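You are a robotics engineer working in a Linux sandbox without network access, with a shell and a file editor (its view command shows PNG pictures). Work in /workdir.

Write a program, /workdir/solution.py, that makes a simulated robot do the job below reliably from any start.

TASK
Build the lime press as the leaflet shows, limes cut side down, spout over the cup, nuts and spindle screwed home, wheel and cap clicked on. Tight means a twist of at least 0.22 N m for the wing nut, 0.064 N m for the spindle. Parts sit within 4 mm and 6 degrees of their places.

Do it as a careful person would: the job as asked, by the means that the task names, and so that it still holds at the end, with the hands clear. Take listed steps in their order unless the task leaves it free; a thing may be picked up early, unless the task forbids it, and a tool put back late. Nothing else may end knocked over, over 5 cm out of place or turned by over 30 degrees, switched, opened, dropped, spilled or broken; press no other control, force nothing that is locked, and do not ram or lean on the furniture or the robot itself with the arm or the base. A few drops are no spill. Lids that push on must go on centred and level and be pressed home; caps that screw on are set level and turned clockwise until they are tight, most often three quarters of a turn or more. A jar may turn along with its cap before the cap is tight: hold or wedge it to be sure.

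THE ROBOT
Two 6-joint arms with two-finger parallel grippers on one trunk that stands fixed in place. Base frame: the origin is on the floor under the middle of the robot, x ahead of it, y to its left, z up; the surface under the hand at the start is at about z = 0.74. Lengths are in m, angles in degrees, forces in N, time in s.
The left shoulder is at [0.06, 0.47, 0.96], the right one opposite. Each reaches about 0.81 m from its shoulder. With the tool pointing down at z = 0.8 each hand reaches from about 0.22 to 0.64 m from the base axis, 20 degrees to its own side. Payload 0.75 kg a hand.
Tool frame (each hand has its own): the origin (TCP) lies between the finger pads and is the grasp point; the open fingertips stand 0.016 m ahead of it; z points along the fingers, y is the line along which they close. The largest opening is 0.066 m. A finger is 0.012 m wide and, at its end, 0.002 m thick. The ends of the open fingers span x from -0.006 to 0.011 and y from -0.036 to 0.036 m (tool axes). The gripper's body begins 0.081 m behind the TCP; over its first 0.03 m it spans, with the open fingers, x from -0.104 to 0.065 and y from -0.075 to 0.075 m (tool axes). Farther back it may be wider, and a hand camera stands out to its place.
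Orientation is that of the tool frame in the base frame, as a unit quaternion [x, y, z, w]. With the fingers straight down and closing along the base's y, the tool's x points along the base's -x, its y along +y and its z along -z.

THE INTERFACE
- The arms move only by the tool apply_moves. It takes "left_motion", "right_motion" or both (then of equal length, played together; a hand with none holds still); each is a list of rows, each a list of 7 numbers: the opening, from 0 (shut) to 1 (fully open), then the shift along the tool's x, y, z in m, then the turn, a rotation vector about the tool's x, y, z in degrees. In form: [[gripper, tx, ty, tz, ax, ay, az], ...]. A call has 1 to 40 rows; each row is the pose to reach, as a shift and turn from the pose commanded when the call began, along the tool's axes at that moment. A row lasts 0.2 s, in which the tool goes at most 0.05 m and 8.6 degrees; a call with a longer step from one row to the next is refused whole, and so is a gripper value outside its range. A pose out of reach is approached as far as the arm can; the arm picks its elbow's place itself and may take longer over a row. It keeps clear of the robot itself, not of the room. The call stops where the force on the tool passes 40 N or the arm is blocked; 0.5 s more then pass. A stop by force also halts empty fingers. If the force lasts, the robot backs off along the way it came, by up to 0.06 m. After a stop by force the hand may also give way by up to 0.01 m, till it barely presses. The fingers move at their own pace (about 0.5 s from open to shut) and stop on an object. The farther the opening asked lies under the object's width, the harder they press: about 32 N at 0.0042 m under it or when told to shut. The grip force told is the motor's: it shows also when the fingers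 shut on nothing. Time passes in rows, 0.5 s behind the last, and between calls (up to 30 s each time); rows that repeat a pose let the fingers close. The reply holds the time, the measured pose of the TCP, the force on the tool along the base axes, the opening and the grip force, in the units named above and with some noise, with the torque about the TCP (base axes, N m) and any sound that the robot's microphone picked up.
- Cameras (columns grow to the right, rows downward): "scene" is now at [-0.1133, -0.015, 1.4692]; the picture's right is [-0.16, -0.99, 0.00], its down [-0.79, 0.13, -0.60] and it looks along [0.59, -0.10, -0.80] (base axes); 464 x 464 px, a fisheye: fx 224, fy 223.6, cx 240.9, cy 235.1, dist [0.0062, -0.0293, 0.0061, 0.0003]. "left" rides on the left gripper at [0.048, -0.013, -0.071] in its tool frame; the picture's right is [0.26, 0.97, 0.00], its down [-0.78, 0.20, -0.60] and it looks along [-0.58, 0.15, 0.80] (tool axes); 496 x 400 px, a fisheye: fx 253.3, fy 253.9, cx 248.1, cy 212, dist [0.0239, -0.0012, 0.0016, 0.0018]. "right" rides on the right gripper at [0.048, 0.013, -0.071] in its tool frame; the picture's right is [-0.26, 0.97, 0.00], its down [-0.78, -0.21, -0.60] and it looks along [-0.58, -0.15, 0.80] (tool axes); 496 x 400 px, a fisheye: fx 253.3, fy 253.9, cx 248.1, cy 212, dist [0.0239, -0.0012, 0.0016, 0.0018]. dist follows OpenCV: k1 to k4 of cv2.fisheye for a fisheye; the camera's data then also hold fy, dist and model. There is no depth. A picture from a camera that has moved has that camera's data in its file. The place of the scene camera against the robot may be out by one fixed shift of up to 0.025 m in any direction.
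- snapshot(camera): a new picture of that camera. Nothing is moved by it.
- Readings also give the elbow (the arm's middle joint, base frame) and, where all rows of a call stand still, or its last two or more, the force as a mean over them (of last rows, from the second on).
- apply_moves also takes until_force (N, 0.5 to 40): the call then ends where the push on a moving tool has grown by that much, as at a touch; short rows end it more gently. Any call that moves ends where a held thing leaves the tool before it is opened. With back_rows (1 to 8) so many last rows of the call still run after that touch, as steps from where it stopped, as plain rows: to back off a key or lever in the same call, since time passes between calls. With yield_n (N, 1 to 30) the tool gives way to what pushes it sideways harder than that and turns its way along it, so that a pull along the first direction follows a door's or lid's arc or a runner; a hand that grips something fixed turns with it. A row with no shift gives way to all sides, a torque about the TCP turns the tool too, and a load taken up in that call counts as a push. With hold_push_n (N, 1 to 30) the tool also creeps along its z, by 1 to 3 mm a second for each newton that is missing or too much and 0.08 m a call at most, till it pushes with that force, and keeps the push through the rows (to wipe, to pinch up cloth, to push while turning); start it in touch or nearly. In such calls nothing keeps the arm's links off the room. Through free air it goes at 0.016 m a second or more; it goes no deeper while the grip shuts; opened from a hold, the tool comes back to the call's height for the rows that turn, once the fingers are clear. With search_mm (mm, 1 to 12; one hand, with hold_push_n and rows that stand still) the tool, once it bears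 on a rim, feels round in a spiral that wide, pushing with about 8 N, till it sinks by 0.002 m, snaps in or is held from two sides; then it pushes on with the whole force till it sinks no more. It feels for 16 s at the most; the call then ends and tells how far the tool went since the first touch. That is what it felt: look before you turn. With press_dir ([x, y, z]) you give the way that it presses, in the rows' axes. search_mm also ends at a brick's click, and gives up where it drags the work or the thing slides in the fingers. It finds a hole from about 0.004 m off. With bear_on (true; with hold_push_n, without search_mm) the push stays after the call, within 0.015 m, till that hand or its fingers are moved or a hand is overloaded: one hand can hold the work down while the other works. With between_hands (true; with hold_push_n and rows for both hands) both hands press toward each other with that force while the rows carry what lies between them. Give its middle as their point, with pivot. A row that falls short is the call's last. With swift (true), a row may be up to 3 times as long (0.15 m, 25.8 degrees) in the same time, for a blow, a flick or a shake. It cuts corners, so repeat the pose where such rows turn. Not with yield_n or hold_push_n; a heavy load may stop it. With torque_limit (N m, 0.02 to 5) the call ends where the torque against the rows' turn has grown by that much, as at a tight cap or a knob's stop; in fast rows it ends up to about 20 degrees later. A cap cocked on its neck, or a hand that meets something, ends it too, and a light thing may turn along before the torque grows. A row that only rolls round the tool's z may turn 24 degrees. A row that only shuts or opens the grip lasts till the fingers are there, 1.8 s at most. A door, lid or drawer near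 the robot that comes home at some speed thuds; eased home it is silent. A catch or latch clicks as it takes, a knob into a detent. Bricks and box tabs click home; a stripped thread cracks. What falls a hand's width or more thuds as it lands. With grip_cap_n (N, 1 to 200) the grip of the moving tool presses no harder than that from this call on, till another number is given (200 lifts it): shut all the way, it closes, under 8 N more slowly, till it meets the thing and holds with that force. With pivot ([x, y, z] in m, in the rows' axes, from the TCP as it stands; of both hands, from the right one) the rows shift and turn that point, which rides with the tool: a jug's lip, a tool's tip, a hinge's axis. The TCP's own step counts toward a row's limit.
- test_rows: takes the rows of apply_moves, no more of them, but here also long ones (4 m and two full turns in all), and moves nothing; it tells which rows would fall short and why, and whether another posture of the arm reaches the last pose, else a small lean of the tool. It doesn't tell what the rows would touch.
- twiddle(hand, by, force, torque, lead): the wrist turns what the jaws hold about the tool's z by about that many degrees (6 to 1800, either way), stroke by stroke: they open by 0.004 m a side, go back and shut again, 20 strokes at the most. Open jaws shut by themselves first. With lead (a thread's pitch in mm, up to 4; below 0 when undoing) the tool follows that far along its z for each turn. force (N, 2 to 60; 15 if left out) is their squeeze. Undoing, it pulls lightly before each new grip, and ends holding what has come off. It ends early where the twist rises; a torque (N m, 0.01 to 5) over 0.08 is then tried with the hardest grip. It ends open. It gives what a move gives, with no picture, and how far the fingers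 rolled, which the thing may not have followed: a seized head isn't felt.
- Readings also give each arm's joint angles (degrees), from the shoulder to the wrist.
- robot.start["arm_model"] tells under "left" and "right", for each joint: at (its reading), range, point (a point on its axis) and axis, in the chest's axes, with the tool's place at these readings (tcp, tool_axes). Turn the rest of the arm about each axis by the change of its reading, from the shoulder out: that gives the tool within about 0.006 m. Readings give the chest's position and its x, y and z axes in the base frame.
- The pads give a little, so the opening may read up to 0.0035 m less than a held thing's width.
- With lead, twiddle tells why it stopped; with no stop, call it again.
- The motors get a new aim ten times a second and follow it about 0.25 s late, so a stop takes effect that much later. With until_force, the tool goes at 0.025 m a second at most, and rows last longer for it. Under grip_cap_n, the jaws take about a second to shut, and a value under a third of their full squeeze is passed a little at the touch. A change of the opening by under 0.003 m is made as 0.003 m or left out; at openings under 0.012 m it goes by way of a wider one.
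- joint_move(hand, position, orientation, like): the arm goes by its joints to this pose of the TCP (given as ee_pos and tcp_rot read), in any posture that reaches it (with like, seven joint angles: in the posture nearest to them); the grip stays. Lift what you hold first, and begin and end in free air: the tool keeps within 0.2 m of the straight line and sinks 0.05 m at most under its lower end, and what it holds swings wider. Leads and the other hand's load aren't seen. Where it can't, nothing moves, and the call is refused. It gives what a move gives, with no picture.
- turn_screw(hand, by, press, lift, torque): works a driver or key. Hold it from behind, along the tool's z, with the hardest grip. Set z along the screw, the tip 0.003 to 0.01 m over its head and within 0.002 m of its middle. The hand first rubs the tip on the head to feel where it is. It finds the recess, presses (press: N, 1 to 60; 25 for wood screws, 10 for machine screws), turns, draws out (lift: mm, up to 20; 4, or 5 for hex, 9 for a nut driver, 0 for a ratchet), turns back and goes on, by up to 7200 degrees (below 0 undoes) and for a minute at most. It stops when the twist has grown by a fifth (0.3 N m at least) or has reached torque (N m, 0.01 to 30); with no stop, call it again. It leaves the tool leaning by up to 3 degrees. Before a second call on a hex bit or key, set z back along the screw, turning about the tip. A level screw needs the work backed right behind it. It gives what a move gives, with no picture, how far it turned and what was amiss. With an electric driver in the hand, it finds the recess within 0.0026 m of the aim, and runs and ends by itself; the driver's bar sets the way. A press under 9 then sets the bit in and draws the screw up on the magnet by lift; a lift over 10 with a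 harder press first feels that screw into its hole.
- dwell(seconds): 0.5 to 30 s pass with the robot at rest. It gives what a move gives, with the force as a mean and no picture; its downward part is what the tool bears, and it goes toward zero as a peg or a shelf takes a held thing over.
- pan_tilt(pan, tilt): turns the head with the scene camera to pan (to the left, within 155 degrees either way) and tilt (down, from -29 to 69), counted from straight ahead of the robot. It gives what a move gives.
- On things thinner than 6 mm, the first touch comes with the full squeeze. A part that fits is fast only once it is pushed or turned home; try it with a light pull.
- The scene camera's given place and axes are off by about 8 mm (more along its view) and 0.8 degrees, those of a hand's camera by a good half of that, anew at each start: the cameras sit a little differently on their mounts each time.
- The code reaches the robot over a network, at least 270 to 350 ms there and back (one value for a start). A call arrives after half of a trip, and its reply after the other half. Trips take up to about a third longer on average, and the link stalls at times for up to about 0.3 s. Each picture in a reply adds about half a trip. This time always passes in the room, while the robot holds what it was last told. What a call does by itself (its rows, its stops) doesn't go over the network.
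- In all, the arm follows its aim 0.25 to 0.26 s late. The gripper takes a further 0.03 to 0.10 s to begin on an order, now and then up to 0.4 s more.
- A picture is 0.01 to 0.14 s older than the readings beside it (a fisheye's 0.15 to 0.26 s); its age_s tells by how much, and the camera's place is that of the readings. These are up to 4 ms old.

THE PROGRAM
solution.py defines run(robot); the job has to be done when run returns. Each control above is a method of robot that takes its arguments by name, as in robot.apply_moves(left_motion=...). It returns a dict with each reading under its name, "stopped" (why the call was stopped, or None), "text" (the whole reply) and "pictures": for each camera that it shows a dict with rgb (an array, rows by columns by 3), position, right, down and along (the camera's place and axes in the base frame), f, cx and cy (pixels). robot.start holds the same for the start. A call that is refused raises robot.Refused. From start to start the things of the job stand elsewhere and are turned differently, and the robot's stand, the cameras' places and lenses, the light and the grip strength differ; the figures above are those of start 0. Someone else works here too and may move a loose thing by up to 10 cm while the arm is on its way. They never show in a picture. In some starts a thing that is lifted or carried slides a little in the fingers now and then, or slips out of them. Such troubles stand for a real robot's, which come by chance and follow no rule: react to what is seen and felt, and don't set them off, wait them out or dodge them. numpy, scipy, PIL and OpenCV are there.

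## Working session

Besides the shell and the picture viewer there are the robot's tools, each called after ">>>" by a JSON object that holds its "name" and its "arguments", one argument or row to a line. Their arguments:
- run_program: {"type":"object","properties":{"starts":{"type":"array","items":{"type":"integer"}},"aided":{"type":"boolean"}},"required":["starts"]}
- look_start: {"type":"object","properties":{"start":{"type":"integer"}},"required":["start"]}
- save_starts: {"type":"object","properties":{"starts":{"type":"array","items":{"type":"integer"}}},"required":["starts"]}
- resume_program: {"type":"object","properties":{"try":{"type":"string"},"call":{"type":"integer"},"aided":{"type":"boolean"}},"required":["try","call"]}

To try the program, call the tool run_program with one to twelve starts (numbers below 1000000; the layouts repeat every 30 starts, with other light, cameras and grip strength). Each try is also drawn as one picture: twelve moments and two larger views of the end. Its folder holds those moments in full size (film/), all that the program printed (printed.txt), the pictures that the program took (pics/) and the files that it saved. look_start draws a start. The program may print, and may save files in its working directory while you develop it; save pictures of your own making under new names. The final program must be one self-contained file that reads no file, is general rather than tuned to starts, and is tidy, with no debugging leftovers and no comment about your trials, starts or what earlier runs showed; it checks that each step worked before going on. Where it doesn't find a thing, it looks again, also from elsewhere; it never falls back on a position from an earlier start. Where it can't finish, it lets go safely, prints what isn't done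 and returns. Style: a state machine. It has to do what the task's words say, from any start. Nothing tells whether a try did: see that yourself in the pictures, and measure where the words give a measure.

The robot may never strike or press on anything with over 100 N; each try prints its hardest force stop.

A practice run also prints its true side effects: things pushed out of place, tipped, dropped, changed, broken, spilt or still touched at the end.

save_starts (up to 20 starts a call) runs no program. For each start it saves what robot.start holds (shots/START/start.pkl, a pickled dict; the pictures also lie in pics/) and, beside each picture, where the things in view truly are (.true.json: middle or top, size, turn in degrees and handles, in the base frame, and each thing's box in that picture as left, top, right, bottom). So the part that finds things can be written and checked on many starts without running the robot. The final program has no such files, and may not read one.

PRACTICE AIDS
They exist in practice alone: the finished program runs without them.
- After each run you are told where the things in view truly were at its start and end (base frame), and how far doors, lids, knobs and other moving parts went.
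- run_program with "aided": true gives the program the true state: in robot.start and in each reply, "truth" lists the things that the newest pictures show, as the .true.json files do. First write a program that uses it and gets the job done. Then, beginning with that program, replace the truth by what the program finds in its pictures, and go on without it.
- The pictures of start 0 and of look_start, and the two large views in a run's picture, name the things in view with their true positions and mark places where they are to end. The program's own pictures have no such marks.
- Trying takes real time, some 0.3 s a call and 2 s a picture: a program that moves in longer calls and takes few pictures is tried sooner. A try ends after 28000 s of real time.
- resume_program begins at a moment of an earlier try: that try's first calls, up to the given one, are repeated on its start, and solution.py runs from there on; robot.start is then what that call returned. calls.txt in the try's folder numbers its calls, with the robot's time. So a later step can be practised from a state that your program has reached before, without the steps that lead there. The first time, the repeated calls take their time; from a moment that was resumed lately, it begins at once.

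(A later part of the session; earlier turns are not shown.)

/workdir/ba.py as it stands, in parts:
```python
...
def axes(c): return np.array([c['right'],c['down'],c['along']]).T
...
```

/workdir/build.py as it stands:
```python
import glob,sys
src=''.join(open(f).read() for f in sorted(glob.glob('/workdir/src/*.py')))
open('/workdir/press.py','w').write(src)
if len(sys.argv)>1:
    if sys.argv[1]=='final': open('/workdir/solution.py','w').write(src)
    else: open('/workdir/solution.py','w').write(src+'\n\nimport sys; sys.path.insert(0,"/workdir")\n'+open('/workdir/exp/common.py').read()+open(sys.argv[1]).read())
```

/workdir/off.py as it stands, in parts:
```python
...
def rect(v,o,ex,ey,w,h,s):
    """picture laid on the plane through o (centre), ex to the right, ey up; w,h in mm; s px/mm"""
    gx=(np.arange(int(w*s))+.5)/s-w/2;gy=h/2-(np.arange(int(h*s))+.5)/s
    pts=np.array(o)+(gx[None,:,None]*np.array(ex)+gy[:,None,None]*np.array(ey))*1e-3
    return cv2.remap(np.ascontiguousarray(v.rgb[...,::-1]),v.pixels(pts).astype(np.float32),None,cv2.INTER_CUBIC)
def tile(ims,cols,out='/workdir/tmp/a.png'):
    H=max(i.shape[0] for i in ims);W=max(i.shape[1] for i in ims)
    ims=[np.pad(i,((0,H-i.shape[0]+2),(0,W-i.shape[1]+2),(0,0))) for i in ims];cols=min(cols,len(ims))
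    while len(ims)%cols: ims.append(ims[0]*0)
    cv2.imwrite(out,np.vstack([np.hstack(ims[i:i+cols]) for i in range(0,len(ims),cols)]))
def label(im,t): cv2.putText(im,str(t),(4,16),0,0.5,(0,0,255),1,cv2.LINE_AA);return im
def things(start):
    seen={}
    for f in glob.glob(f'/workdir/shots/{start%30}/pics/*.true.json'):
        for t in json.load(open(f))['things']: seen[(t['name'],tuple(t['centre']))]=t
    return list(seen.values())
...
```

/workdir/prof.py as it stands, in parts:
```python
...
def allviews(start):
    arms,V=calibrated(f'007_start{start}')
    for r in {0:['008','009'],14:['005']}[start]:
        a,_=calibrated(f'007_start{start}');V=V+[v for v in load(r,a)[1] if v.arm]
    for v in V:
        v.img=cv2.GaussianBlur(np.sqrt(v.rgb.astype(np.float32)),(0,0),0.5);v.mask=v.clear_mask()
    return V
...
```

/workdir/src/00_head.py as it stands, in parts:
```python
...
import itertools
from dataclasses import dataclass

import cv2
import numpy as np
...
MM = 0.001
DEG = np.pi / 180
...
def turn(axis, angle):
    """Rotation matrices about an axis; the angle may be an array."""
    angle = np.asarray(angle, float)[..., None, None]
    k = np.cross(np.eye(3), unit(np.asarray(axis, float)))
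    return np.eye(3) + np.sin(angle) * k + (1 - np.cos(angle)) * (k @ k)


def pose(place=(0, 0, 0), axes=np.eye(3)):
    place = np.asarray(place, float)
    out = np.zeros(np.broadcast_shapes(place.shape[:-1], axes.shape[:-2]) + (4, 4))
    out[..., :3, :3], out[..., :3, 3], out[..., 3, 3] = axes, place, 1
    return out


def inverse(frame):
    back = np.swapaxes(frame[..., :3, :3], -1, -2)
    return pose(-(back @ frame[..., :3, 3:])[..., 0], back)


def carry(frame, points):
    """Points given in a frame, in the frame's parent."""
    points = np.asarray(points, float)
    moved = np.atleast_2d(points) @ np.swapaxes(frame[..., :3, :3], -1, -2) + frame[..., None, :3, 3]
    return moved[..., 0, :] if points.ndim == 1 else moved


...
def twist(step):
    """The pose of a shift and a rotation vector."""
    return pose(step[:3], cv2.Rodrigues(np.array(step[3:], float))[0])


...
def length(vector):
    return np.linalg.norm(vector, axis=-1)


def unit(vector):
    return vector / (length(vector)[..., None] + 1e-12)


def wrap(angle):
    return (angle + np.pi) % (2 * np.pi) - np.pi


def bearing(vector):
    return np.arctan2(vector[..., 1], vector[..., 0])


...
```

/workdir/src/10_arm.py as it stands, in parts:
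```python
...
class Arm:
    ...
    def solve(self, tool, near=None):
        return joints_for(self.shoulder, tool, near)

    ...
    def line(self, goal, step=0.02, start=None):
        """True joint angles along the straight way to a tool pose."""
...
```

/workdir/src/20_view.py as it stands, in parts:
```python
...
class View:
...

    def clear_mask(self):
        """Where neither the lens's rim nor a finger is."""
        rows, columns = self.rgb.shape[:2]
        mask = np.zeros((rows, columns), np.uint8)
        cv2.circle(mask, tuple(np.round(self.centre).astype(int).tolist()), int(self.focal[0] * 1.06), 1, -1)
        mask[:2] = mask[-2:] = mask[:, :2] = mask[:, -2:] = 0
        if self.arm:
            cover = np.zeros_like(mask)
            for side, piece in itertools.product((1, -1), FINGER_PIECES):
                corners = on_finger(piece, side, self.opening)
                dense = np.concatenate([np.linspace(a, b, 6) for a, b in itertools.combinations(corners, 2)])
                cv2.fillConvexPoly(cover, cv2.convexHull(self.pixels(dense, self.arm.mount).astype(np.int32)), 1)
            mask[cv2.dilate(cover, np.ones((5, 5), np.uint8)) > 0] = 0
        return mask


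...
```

View /workdir/tmp/a.png

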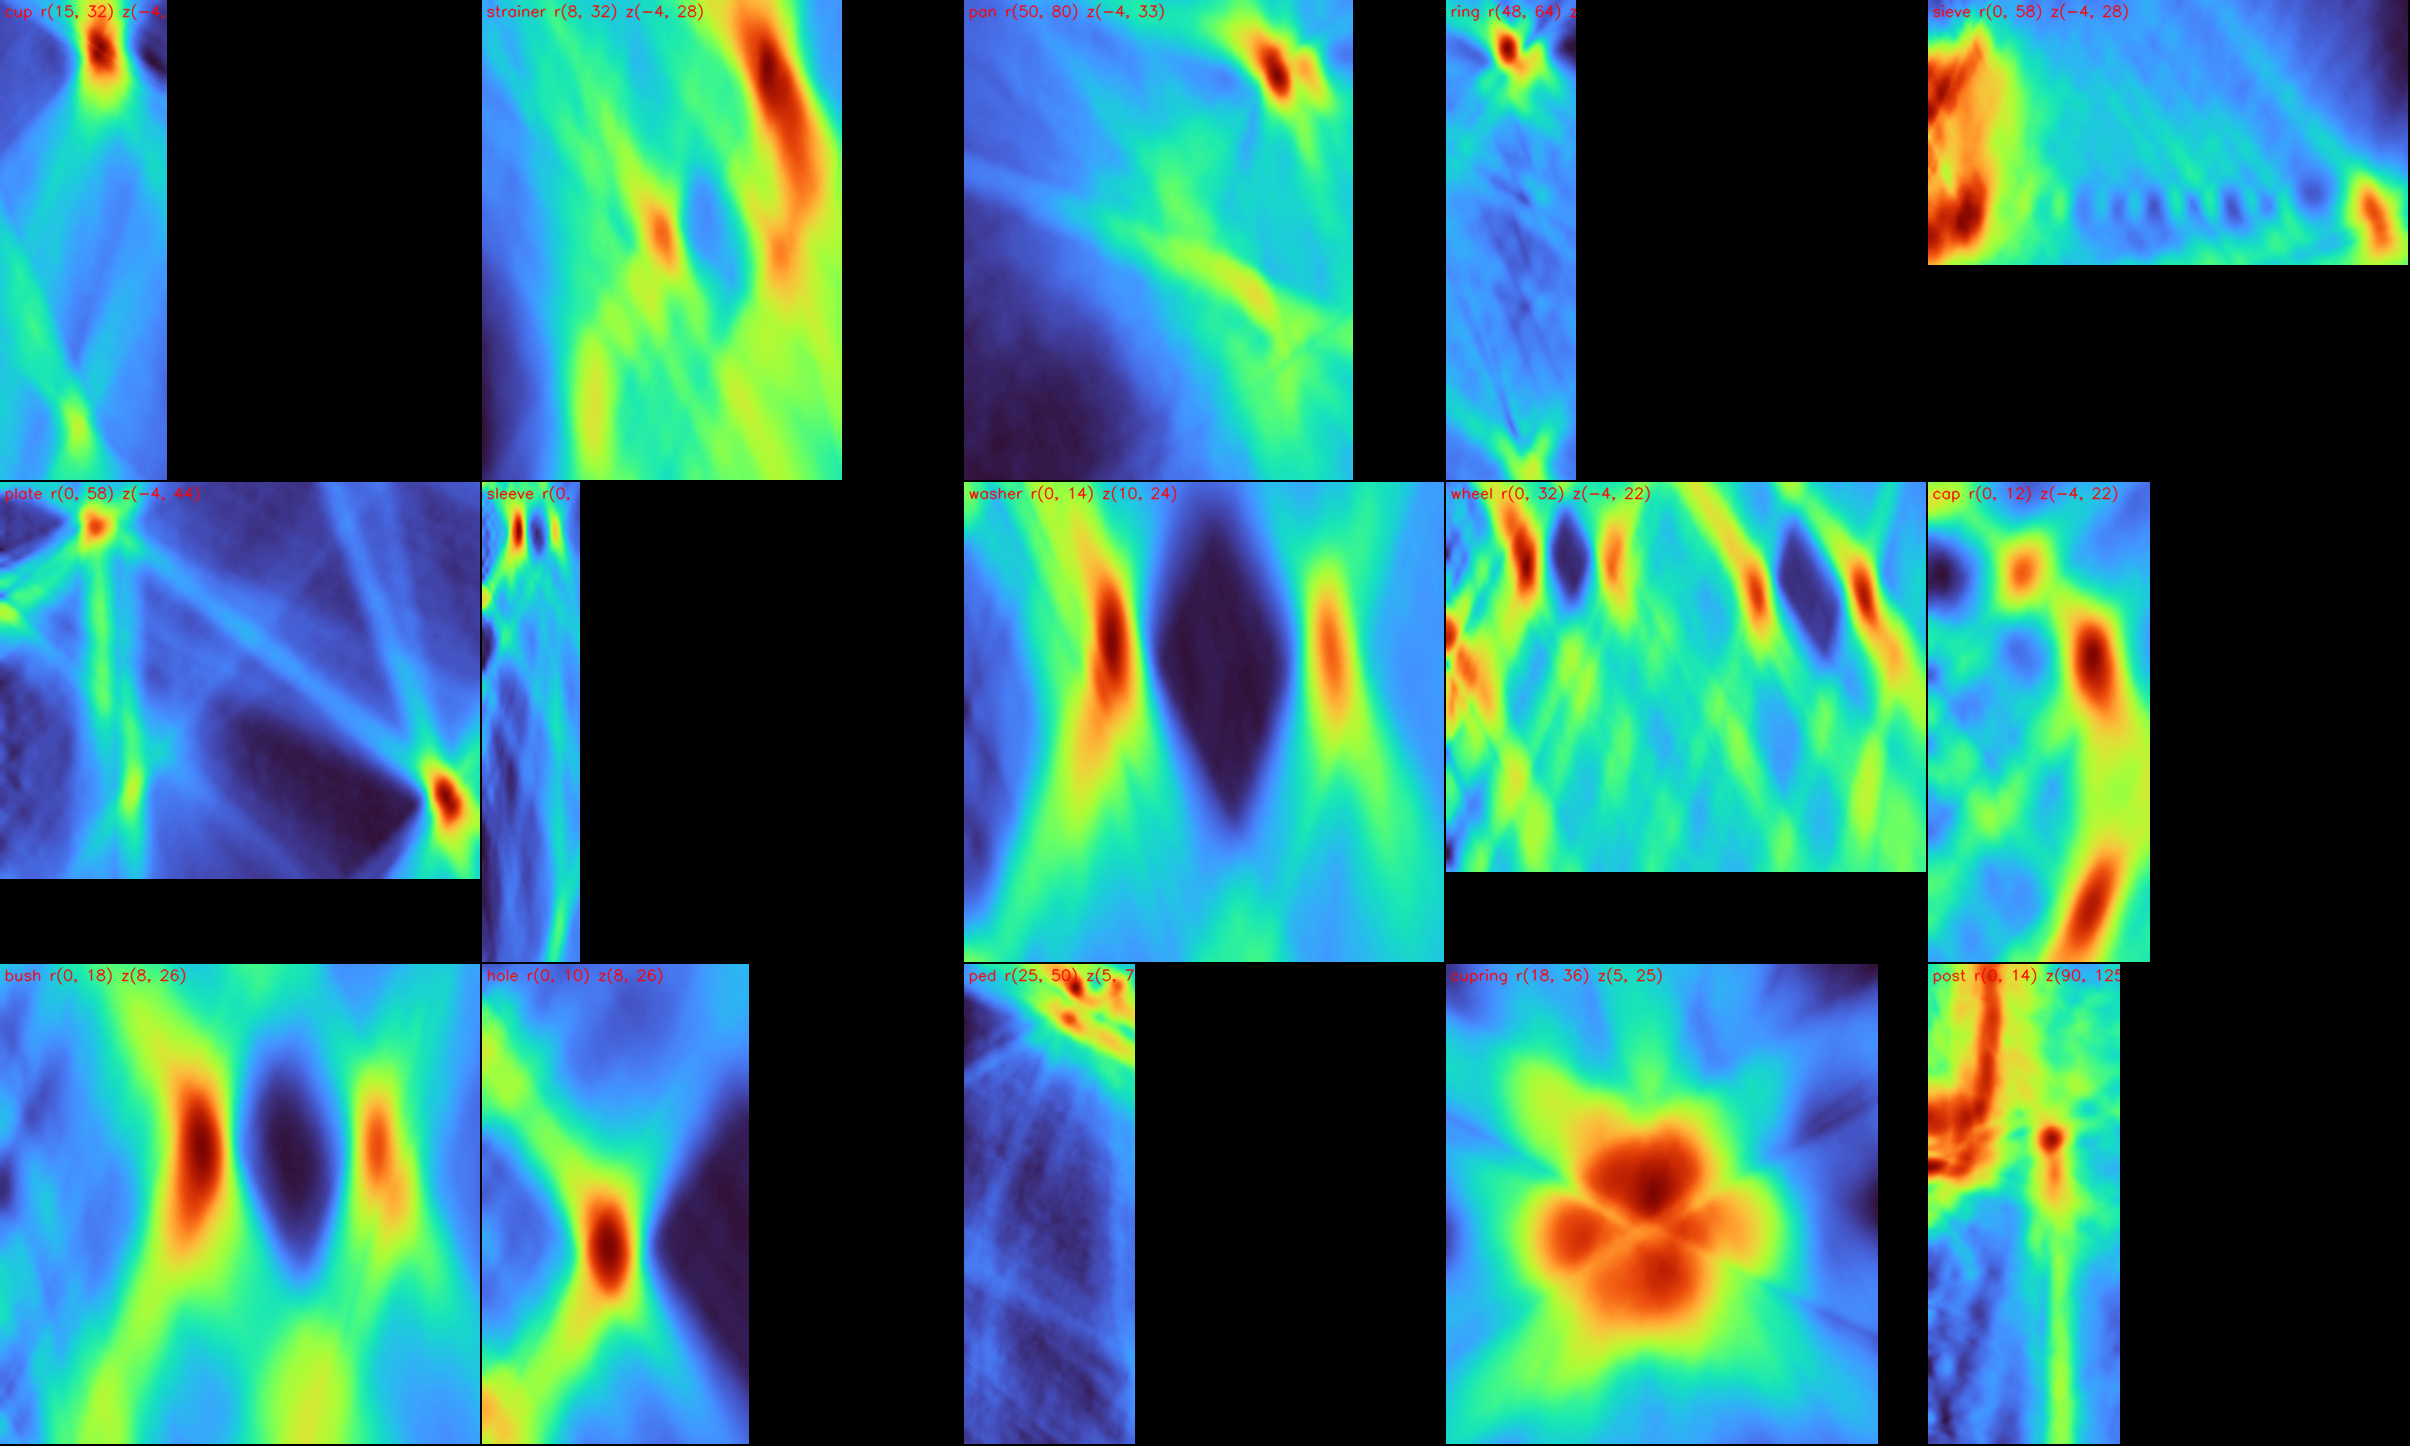

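```bash
cd /workdir && cat >> prof.py <<'EOF'
def grid(im,w,h,s,step):
    for k in range(-int(w/2/step),int(w/2/step)+1):
        x=int((w/2+k*step)*s);cv2.line(im,(x,0),(x,8),(255,0,0),1);cv2.putText(im,str(k*step),(x-8,20),0,0.35,(255,0,0),1)
        for j in range(-int(h/2/step),int(h/2/step)+1):
            y=int((h/2-j*step)*s);cv2.circle(im,(x,y),1,(255,0,0),-1)
    for j in range(-int(h/2/step),int(h/2/step)+1): cv2.putText(im,str(j*step),(1,int((h/2-j*step)*s)+4),0,0.35,(255,0,0),1)
    return im
EOF
python3 - <<'EOF' 2>&1 | grep -v -i warn
from prof import *
A=allviews(0);B=allviews(14)
get=lambda V,n,side:[v for v in V if v.n==n and v.arm.side==side]
a=np.radians(2);ex=np.array([np.sin(a),-np.cos(a),0]);ey=np.array([np.cos(a),np.sin(a),0])
v=get(A,17,'left')[0]
im1=grid(rect(v,np.array([.4424,.0866,.752])-ey*.04,ex,ey,260,260,3),260,260,3,20)
a=np.radians(5);ex=np.array([np.sin(a),-np.cos(a),0]);ey=np.array([np.cos(a),np.sin(a),0])
ims=[grid(rect(get(A,n,'left')[-1],np.array([.4497,.3055,.74+z])-ey*.07,ex,ey,130,130,3),130,130,3,10) for n,z in ((39,.009),(39,.02),(35,.009),(35,.02))]
tile(ims,2);im2=cv2.imread('tmp/a.png')
# nut plane
v=get(A,37,'right')[-1];c=np.array([.369,-.455,.748])
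ims=[grid(rect(get(A,n,'right')[-1],c,(0,-1,0),(1,0,0),52,52,7.5),52,52,7.5,5) for n in (29,37)]
c=np.array([.646,-.313,.752]);ims+=[grid(rect(get(A,n,'right')[-1],c,(0,-1,0),(1,0,0),100,100,3.9),100,100,3.9,10) for n in (25,17)]
tile(ims,4);im3=cv2.imread('tmp/a.png')
tile([im1,im2],2);tile([cv2.imread('tmp/a.png'),im3],1)
EOF
python3 - <<'EOF'
from off import *
for k in range(30):
    for t in things(k):
        if t['name'] in('spindle','hand wheel','end cap') or (t['name']=='wing nut' and k<4): print(k,t['name'],t['size'],t['tilt'],t['foot_top_z'])
EOF
```

```text
0 wing nut [0.04, 0.017, 0.023] 90 [0.74, 0.757]
1 wing nut [0.04, 0.017, 0.023] 90 [0.74, 0.757]
2 wing nut [0.04, 0.017, 0.023] 90 [0.74, 0.757]
3 wing nut [0.04, 0.017, 0.023] 90 [0.74, 0.757]
```

View /workdir/tmp/a.png

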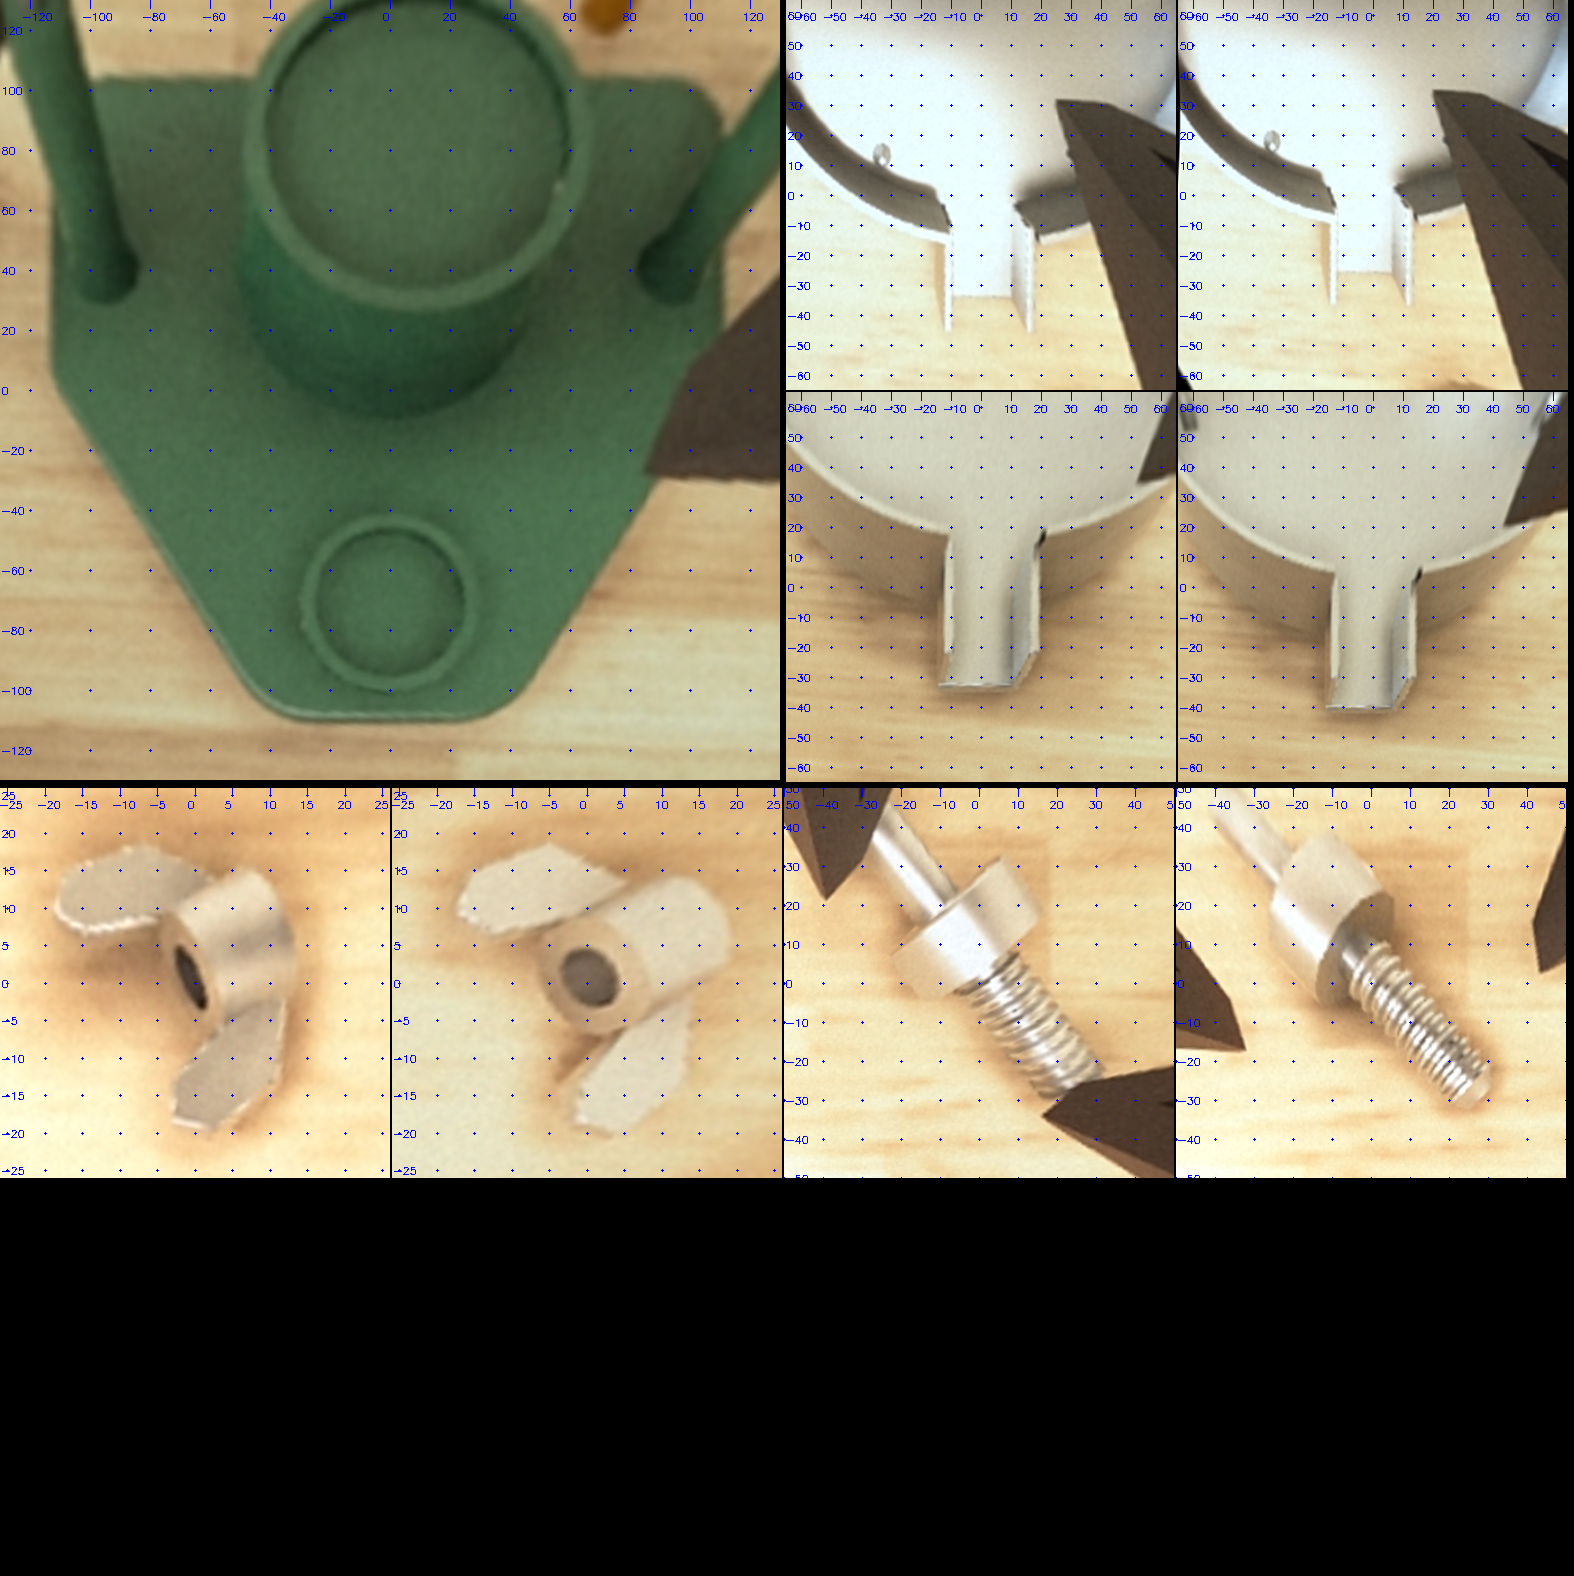

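```bash
cd /workdir && cat > src/15_shapes.py <<'EOF'


# ---------------------------------------------------------------- shapes

def lathe(profile, at=(0, 0, 0)):
    """Rings of a turned body; the profile (radius, height in mm) runs out along the foot and then up."""
    radius, height = np.array(profile, float).T
    sides = 24 if radius.max() < 10 else 32 if radius.max() < 30 else 56
    angles = np.arange(sides) * 2 * np.pi / sides
    rings = np.stack(np.broadcast_arrays(radius[:, None] * np.cos(angles), radius[:, None] * np.sin(angles),
                                         height[:, None]), -1)
    return (rings + at) * MM


def tube(inner, outer, low, high, at=(0, 0, 0)):
    return lathe([(inner, low), (outer, low), (outer, high), (inner, high), (inner, low)], at)


def slab(outline, low, high, axes=np.eye(3)):
    """Rings of a convex outline (mm, anticlockwise) drawn out from low to high."""
    outline = np.array(outline, float)
    middle = np.tile(outline.mean(0), (len(outline), 1))
    rings = [np.column_stack([ring, np.full(len(ring), z)])
             for ring, z in ((middle, low), (outline, low), (outline, high), (middle, high))]
    return np.array(rings) @ axes.T * MM


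def block(xs, ys, zs):
    return slab([(xs[0], ys[0]), (xs[1], ys[0]), (xs[1], ys[1]), (xs[0], ys[1])], *zs)


def rounded(corners, radius):
    """An anticlockwise convex outline with its corners rounded."""
    corners, outline = np.array(corners, float), []
    for before, corner, after in zip(np.roll(corners, 1, 0), corners, np.roll(corners, -1, 0)):
        first = bearing(corner - before) - np.pi / 2
        sweep = wrap(bearing(after - corner) - bearing(corner - before))
        spokes = np.array([(np.cos(a), np.sin(a)) for a in first + np.linspace(0, sweep, 7)])
        outline += list(corner + radius * (spokes - spokes[3] / np.cos(sweep / 2)))
    return outline


class Shape:
    """A solid made of lofts: triangles that block the sight, edges to match and points to keep clear of."""

    def __init__(self, *lofts, spacing=1.5 * MM):
        triangles, edges = [], []
        for rings in lofts:
            onward = np.roll(rings, -1, 1)
            normal = unit(np.cross(onward[1:] - rings[:-1], rings[1:] - onward[:-1]))
            triangles += [np.stack([rings[:-1], onward[:-1], onward[1:]], -2),
                          np.stack([rings[:-1], onward[1:], rings[1:]], -2)]
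            below = normal[-1:] if np.allclose(rings[0], rings[-1]) else normal[:1]
            edges += [np.stack([rings[:-1], onward[:-1], np.concatenate([below, normal[:-1]]), normal], -2),
                      np.stack([rings[:-1], rings[1:], np.roll(normal, 1, 1), normal], -2)]
        triangles = np.concatenate([t.reshape(-1, 3, 3) for t in triangles])
        area = length(np.cross(triangles[:, 1] - triangles[:, 0], triangles[:, 2] - triangles[:, 0]))
        self.triangles = triangles[area > 1e-10]
        self.corners = np.unique(self.triangles.reshape(-1, 3).round(5), axis=0)
        self.middle = (self.corners.min(0) + self.corners.max(0)) / 2
        self.radius = length(self.corners - self.middle).max()
        self.sample_edges(np.concatenate([e.reshape(-1, 4, 3) for e in edges]), spacing)
        self.sample_surface(max(2 * spacing, 3 * MM))

    def sample_edges(self, edges, spacing):
        edges = edges[(length(edges[:, 1] - edges[:, 0]) > 1e-5) & ((edges[:, 2] * edges[:, 3]).sum(1) < 0.9999)]
        span = length(edges[:, 1] - edges[:, 0])
        counts = np.ceil(span / spacing).astype(int)
        share = np.concatenate([(np.arange(count) + 0.5) / count for count in counts])[:, None]
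        start, end, self.left_normal, self.right_normal = np.repeat(edges, counts, 0).transpose(1, 0, 2)
        self.edge_points = start + share * (end - start)
        self.edge_steps = (end - start) / np.repeat(counts, counts)[:, None]
        self.crease = (self.left_normal * self.right_normal).sum(1) < np.cos(35 * DEG)

    def sample_surface(self, spacing):
        a, b, c = self.triangles.transpose(1, 0, 2)
        normal = np.cross(b - a, c - a)
        area = length(normal) / 2
        count = int(6 * area.sum() / spacing ** 2) + 50
        random = np.random.default_rng(0)
        chosen = random.choice(len(area), count, p=area / area.sum())
        points = np.einsum("nk,nkj->nj", random.dirichlet(np.ones(3), count), self.triangles[chosen])
        kept = np.unique(np.floor(points / spacing).astype(int), axis=0, return_index=True)[1]
        self.points, self.normals = points[kept], unit(normal[chosen][kept])

    def outline(self, eye):
        """Points and steps along the creases and limbs that face an eye given in the shape's frame."""
        sight = eye - self.edge_points
        left, right = (sight * self.left_normal).sum(1) > 0, (sight * self.right_normal).sum(1) > 0
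        shown = (left != right) | (self.crease & left)
        return self.edge_points[shown], self.edge_steps[shown]

    def hides(self, eye, points, slack=1.0 * MM):
        """Which points lie behind the shape as seen from the eye, all in the shape's frame."""
        rays, toward = points - eye, self.middle - eye
        hidden = np.zeros(len(points), bool)
        near = length(np.cross(unit(rays), toward)) < self.radius
        near &= length(rays) > length(toward) - self.radius
        if near.any():
            corners = self.triangles - eye
            planes = np.cross(corners, np.roll(corners, -1, 1))
            volume = (planes[:, 0] * corners[:, 2]).sum(1)
            planes = (planes[volume < -1e-14] / volume[volume < -1e-14, None, None]).astype(np.float32)
            u, v, w = (rays[near].astype(np.float32) @ planes[:, k].T for k in range(3))
            ahead = u + v + w > 1 + slack / length(rays[near])[:, None]
            hidden[near] = ((np.minimum(np.minimum(u, v), w) >= 0) & ahead).any(1)
        return hidden
EOF
cat > src/16_parts.py <<'EOF'


# ---------------------------------------------------------------- the parts, in mm, each as it stands when built in

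POST_SPAN, CUP_AHEAD = 95, 112.5
WING = [(7.5, 1.0), (17.5, 8.0), (20.0, 17.0), (16.5, 23.0), (11.5, 21.5), (7.5, 12.5)]
FLAT = np.array([[0, 0, 1.0], [1, 0, 0], [0, 1, 0]])

SHAPES = {
    "base": Shape(slab(rounded([(-65.5, -113), (38, -113), (150.5, -37), (150.5, 37), (38, 113), (-65.5, 113)], 19), 0, 12),
                  lathe([(0, 12), (47.2, 12), (47.2, 72), (41.2, 72), (41.2, 67), (0, 67)]),
                  tube(24, 27.5, 12, 15.5, (CUP_AHEAD, 0, 0)),
                  *[lathe([(0, 12), (9, 12), (9, 110), (3.7, 110), (3.7, 195), (0, 195)], (0, y, 0))
                    for y in (-POST_SPAN, POST_SPAN)], spacing=3 * MM),
    "cup": Shape(lathe([(0, 0), (22.8, 0), (25.7, 40), (24.4, 40), (21.6, 1.5), (0, 1.5)]), spacing=2 * MM),
    "strainer": Shape(lathe([(14.5, 0), (16, 0), (20.5, 11), (27.6, 11), (27.6, 23), (25.8, 23), (25.8, 12.7),
                             (19.8, 12.7), (14.5, 0)]), spacing=2 * MM),
    "pan": Shape(lathe([(0, 0), (40, 0), (40, 7), (76, 7), (76, 28), (74, 28), (74, 9.5), (0, 9.5)]),
                 block((75, 103), (-13.5, 13.5), (7, 9.5)), block((75, 103), (-13.5, -11.5), (9.5, 21)),
                 block((75, 103), (11.5, 13.5), (9.5, 21)), spacing=3 * MM),
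    "ring": Shape(tube(55.5, 58.5, 0, 50), spacing=3 * MM),
    "sieve": Shape(lathe([(0, 0), (53.7, 0), (53.7, 2.5), (4.5, 2.5), (4.5, 24), (0, 24)]), spacing=2.5 * MM),
    "lime": Shape(lathe([(0, 0)] + [(23 * np.cos(a), 26 * np.sin(a)) for a in np.linspace(0, np.pi / 2, 12)]),
                  spacing=2 * MM),
    "plate": Shape(lathe([(0, 0), (53.8, 0), (53.8, 6), (16, 6.5), (12.2, 12), (12, 37), (10.5, 39), (0, 39)]),
                   spacing=2.5 * MM),
    "sleeve": Shape(tube(4.4, 9, 0, 50)),
    "crossbar": Shape(block((-15, 15), (-110, 110), (0, 16)), tube(7.5, 14, 16, 20),
                      *[tube(4.59, 4.6, 16, 16.01, (0, y, 0)) for y in (-POST_SPAN, POST_SPAN)], spacing=2.5 * MM),
    "washer": Shape(tube(4.3, 10.6, 0, 3), spacing=1 * MM),
    "nut": Shape(lathe([(4, 0), (8.5, 0), (7.5, 13), (4, 13), (4, 0)]), slab(WING, -1.5, 1.5, FLAT),
                 slab(WING, -1.5, 1.5, turn(Z, np.pi) @ FLAT), spacing=1 * MM),
    "spindle": Shape(lathe([(0, 0), (4.5, 0), (6.5, 2), (6.5, 44), (14, 44), (14, 60), (5, 60), (5, 88), (0, 88)])),
    "wheel": Shape(tube(20.7, 27.8, 2, 14), tube(5.3, 11, 0, 16), spacing=2 * MM),
    "cap": Shape(lathe([(5.1, 0), (8.9, 0), (8.9, 13), (5, 17.5), (0, 17.5), ]), spacing=1 * MM),
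}
EOF
python3 - <<'EOF'
s=open('/workdir/src/20_view.py').read()
s=s.replace("import","import")
s=s.replace('''    def clear_mask(self):''','''    @cached_property
    def gradients(self):
        """The colour gradient's structure tensor, scaled by the brightness around."""
        image = cv2.GaussianBlur(self.rgb.astype(np.float32), (0, 0), 0.6)
        scale = 1 / (cv2.GaussianBlur(image.mean(2), (0, 0), 4) + 60)
        across, down = (cv2.Scharr(image, -1, *order) / 32 * scale[..., None] for order in ((1, 0), (0, 1)))
        return np.stack([(across * across).mean(2), (across * down).mean(2), (down * down).mean(2)], -1)

    def edge_strength(self, pixels, normals, offsets):
        """From 0 to 1, how plain an edge runs across each normal at each offset along it."""
        scan = pixels[:, None] + normals[:, None] * offsets[:, None]
        xx, xy, yy = cv2.split(cv2.remap(self.gradients, scan.astype(np.float32), None, cv2.INTER_CUBIC))
        nx, ny = normals.T[..., None]
        across = np.maximum(nx * nx * xx + 2 * nx * ny * xy + ny * ny * yy, 0)
        strength = np.maximum(np.sqrt(across) - np.sqrt(np.maximum(xx + yy - across, 0)), 0)
        return strength / (strength + 0.03)

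    def shows(self, pixels):
        columns, rows = np.clip(np.round(pixels), 0, np.array(self.clear_mask.shape[::-1]) - 1).astype(int).T
        return self.clear_mask[rows, columns] > 0

    @cached_property
    def clear_mask(self):''')
open('/workdir/src/20_view.py','w').write(s)
s=open('/workdir/src/30_calib.py').read().replace('clear_mask()','clear_mask');open('/workdir/src/30_calib.py','w').write(s)
s=open('/workdir/prof.py').read().replace('clear_mask()','clear_mask');open('/workdir/prof.py','w').write(s)
s=open('/workdir/src/00_head.py').read().replace('from dataclasses import dataclass\n','from dataclasses import dataclass\nfrom functools import cached_property\n');open('/workdir/src/00_head.py','w').write(s)
EOF
cat > src/40_fit.py <<'EOF'


# ---------------------------------------------------------------- fitting shapes to pictures

def seen_edges(shape, frame, view, blockers=(), most=260):
    """Where a placed shape's edges show: their points, pixels and normals in the picture."""
    eye = carry(inverse(frame), view.eye)
    local, steps = shape.outline(eye)
    points = carry(frame, local)
    pixels = view.pixels(points)
    along = view.pixels(carry(frame, local + 0.1 * steps)) - pixels
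    run = np.cumsum(10 * length(along) * view.shows(pixels))
    kept = np.diff(np.floor(run / max(1.5, run[-1] / most / 1.3)), prepend=0) > 0
    kept[kept] = ~shape.hides(eye, local[kept])
    for other, place in blockers:
        back = inverse(place)
        kept[kept] = ~other.hides(carry(back, view.eye), carry(back, points[kept]))
    return points[kept], pixels[kept], unit(along[kept])[:, ::-1] * [-1, 1]


class Probe:
    """The edges that views should show of a placed shape, and how they shift with a small move of it."""

    def __init__(self, shape, frame, views, blockers, most=260):
        self.frame, self.pivot, self.scans, slopes = frame, carry(frame, shape.middle), [], [np.zeros((0, 6))]
        for view in views:
            points, pixels, normals = seen_edges(shape, frame, view, blockers, most)
            if len(points):
                shift = ((view.pixels(points + 1e-4 * np.eye(3)[:, None]) - pixels) * normals).sum(-1).T / 1e-4
                slopes.append(np.hstack([shift, np.cross(points - self.pivot, shift)]))
                self.scans.append((view, pixels, normals))
        self.slope = np.concatenate(slopes)

    def strength(self, offsets):
        return np.concatenate([view.edge_strength(pixels, normals, offsets) for view, pixels, normals in self.scans])

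    def moved(self, step):
        return pose(self.pivot) @ twist(step) @ pose(-self.pivot) @ self.frame

    def best_move(self, spread, tries=1200):
        """Of many random moves within a spread (6 x n), the one that puts the most edges on edges."""
        draws = np.random.default_rng(0).uniform(-1, 1, (spread.shape[1], tries))
        draws[:, 0] = 0
        shifts = (self.slope @ spread).astype(np.float32) @ draws.astype(np.float32)
        reach = float(np.clip(np.percentile(np.abs(shifts[:, :50]).max(1), 90), 2, 60))
        strength = self.strength(np.linspace(-reach, reach, 2 * int(reach) + 21)).astype(np.float32)
        count = strength.shape[1]
        strength = cv2.GaussianBlur(strength, (0, 1), count / 30) - cv2.GaussianBlur(strength, (0, 1), count / 8)
        index = np.clip((shifts / reach + 1) * (count - 1) / 2 + 0.5, 0, count - 1).astype(np.int32)
        return spread @ draws[:, np.take_along_axis(strength, index, 1).sum(0).argmax()]

    def refined(self, spread, gone):
        """The move onto the nearest edges and their agreement with it; gone is the move made so far."""
        offsets = np.arange(-3, 3.01, 0.2)
        strength = self.strength(offsets)
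        peaks = np.where((strength >= np.roll(strength, 1, 1)) & (strength > np.roll(strength, -1, 1)), strength, 0)
        peaks[:, [0, -1]] = 0
        slope, x = self.slope @ spread, np.zeros(spread.shape[1])
        made = np.linalg.lstsq(spread, gone, rcond=None)[0]
        for window in (1.5, 1.2, 1.0, 0.8, 0.7, 0.7):
            votes = peaks * np.exp(-0.5 * ((offsets - (slope @ x)[:, None]) / window) ** 2)
            weighted = slope.T * votes.max(1) ** 2
            x = np.linalg.solve(weighted @ slope + 2 * np.eye(len(x)), weighted @ offsets[votes.argmax(1)] - 2 * made)
        return spread @ x, votes.max(1)


def freedom(shift, lift, tilt, spin):
    """How far a thing may be from where it is thought: sideways and up in mm, tilted and spun in degrees."""
    return np.diag([shift * MM, shift * MM, lift * MM, tilt * DEG, tilt * DEG, spin * DEG])


def fit_pose(shape, frame, views, spread, blockers=(), search=(1, 0.4, 0.15)):
    """Moves a placed shape, within a spread, onto the views' edges; gives its frame and a score from 0 to 1."""
    gone, agreement = np.zeros(6), [0]
    for share in (*search, None, None):
        probe = Probe(shape, frame, views, blockers, 260 if share is None else 120)
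        if len(probe.slope) < 12:
            return frame, 0.0
        if share is None:
            step, agreement = probe.refined(spread, gone)
        else:
            step = probe.best_move(spread * share)
        frame, gone = probe.moved(step), gone + step
    return frame, float(np.mean(agreement))
EOF
cat >> off.py <<'EOF'
def overlay(v,items,c=None,w=None,size=420,blockers=()):
    """crop about c (w metres wide) with the edges of items=[(shape,frame)]"""
    im=np.ascontiguousarray(v.rgb[...,::-1])
    if c is None: u0=np.array([248,200.]);half=248
    else: u0=v.pixels(np.array(c));half=max(12,w/2*253/P.length(np.array(c)-v.eye))
    k=size/2/half;M=np.array([[-k,0,size/2+k*u0[0]],[0,-k,size/2+k*u0[1]]])
    out=cv2.warpAffine(im,M,(size,size),flags=cv2.INTER_CUBIC)
    for i,(sh,f) in enumerate(items):
        _,px,_=P.seen_edges(sh,f,v,list(blockers)+[it for j,it in enumerate(items) if j!=i],400)
        for p in px@M[:,:2].T+M[:,2]: cv2.circle(out,tuple(np.round(p*16).astype(int).tolist()),14,(255,0,255),-1,cv2.LINE_AA,4)
    return label(out,getattr(v,'n',''))
EOF
python3 build.py; cat > tmp/t2.py <<'EOF'
from prof import *
import time
A=allviews(0);B=allviews(14)
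up=lambda x,y,z=0,yaw=0:P.pose((x,y,.74+z),P.turn(P.Z,yaw*P.DEG))
def lying(x,y,z,az,tilt=90): return P.pose((x,y,.74+z),P.turn(P.Z,az*P.DEG)@P.turn(P.Y,tilt*P.DEG))
C=[('base',A,up(.4424,.0866,0,182)),('cup',B,up(.327,.0247)),('strainer',A,up(.2657,.2539)),('pan',A,up(.4497,.3055,0,185)),('ring',B,up(.561,.463)),('sieve',A,up(.313,.5457)),
('lime',B,up(.364,-.138)),('plate',B,up(.3358,.310)),('sleeve',A,up(.318,-.173)),('crossbar',A,up(.367,-.209)),('washer',A,up(.449,-.218,.016)),
('nut',A,lying(.376,-.466,.0085,120)),('spindle',A,lying(.620,-.338,.006,36,80)),('wheel',A,up(.229,-.385)),('cap',A,up(.3655,-.0686))]
if __name__=='__main__':
    ims=[];R={}
    for name,V,f in C:
        sh=P.SHAPES[name];W=near(V,P.carry(f,sh.middle),4 if name=='base' else 3);t=time.time()
        fr=P.freedom(5,2,8,12) if name in('nut','spindle') else P.freedom(4,1,.5,3 if name in('base','pan','crossbar') else 0.01)
        if name=='base': W=[v for v in V if (v.n,v.arm.side) in ((32,'left'),(17,'left'),(35,'right'),(14,'right'))]
        f,s=P.fit_pose(sh,f,W,fr);R[name]=f
        print(name,len(sh.triangles),len(sh.points),f'{s:.2f} {time.time()-t:.2f}s',f[:3,3]*1e3,np.degrees(np.arccos(f[2,2])))
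        ims+=[overlay(v,[(sh,f)],P.carry(f,sh.middle),sh.radius*2.2,330) for v in W[:2]]
    tile(ims,6);pickle.dump(R,open('tmp/R.pkl','wb'))
EOF
python3 tmp/t2.py
```

```text
base 1256 4306 0.45 0.27s [442.67   87.112 738.682] 0.2666094153172153
cup 256 665 0.36 0.15s [327.734  24.981 738.95 ] 0.14171441573469082
strainer 512 441 0.44 0.17s [264.731 254.051 741.098] 0.5364176179061861
pan 720 1116 0.35 0.14s [449.917 305.713 739.509] 0.13359191003842638
ring 448 820 0.42 0.18s [561.087 463.059 738.938] 0.2952041090592307
sieve 448 409 0.53 0.17s [312.33  545.321 739.97 ] 0.8431274691378253
lime 704 353 0.55 0.09s [ 361.805 -138.246  739.399] 0.182220677341427
plate 672 899 0.40 0.18s [336.666 309.85  739.89 ] 0.3671741848090135
sleeve 192 497 0.61 0.15s [ 317.873 -173.232  739.199] 0.2791098212699399
crossbar 656 964 0.61 0.14s [ 366.981 -209.622  738.87 ] 0.5100374850380351
washer 256 89 0.51 0.14s [ 449.018 -218.319  756.243] 0.10885287301313896
nut 240 254 0.29 0.14s [ 374.929 -464.157  748.604] 89.14781187880298
spindle 448 713 0.22 0.15s [ 619.861 -341.62   750.002] 83.36785288807583
wheel 512 533 0.45 0.17s [ 229.466 -384.466  740.689] 0.01937775407472392
cap 168 135 0.57 0.06s [365.683 -68.692 739.678] 0.1442693646766062
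```

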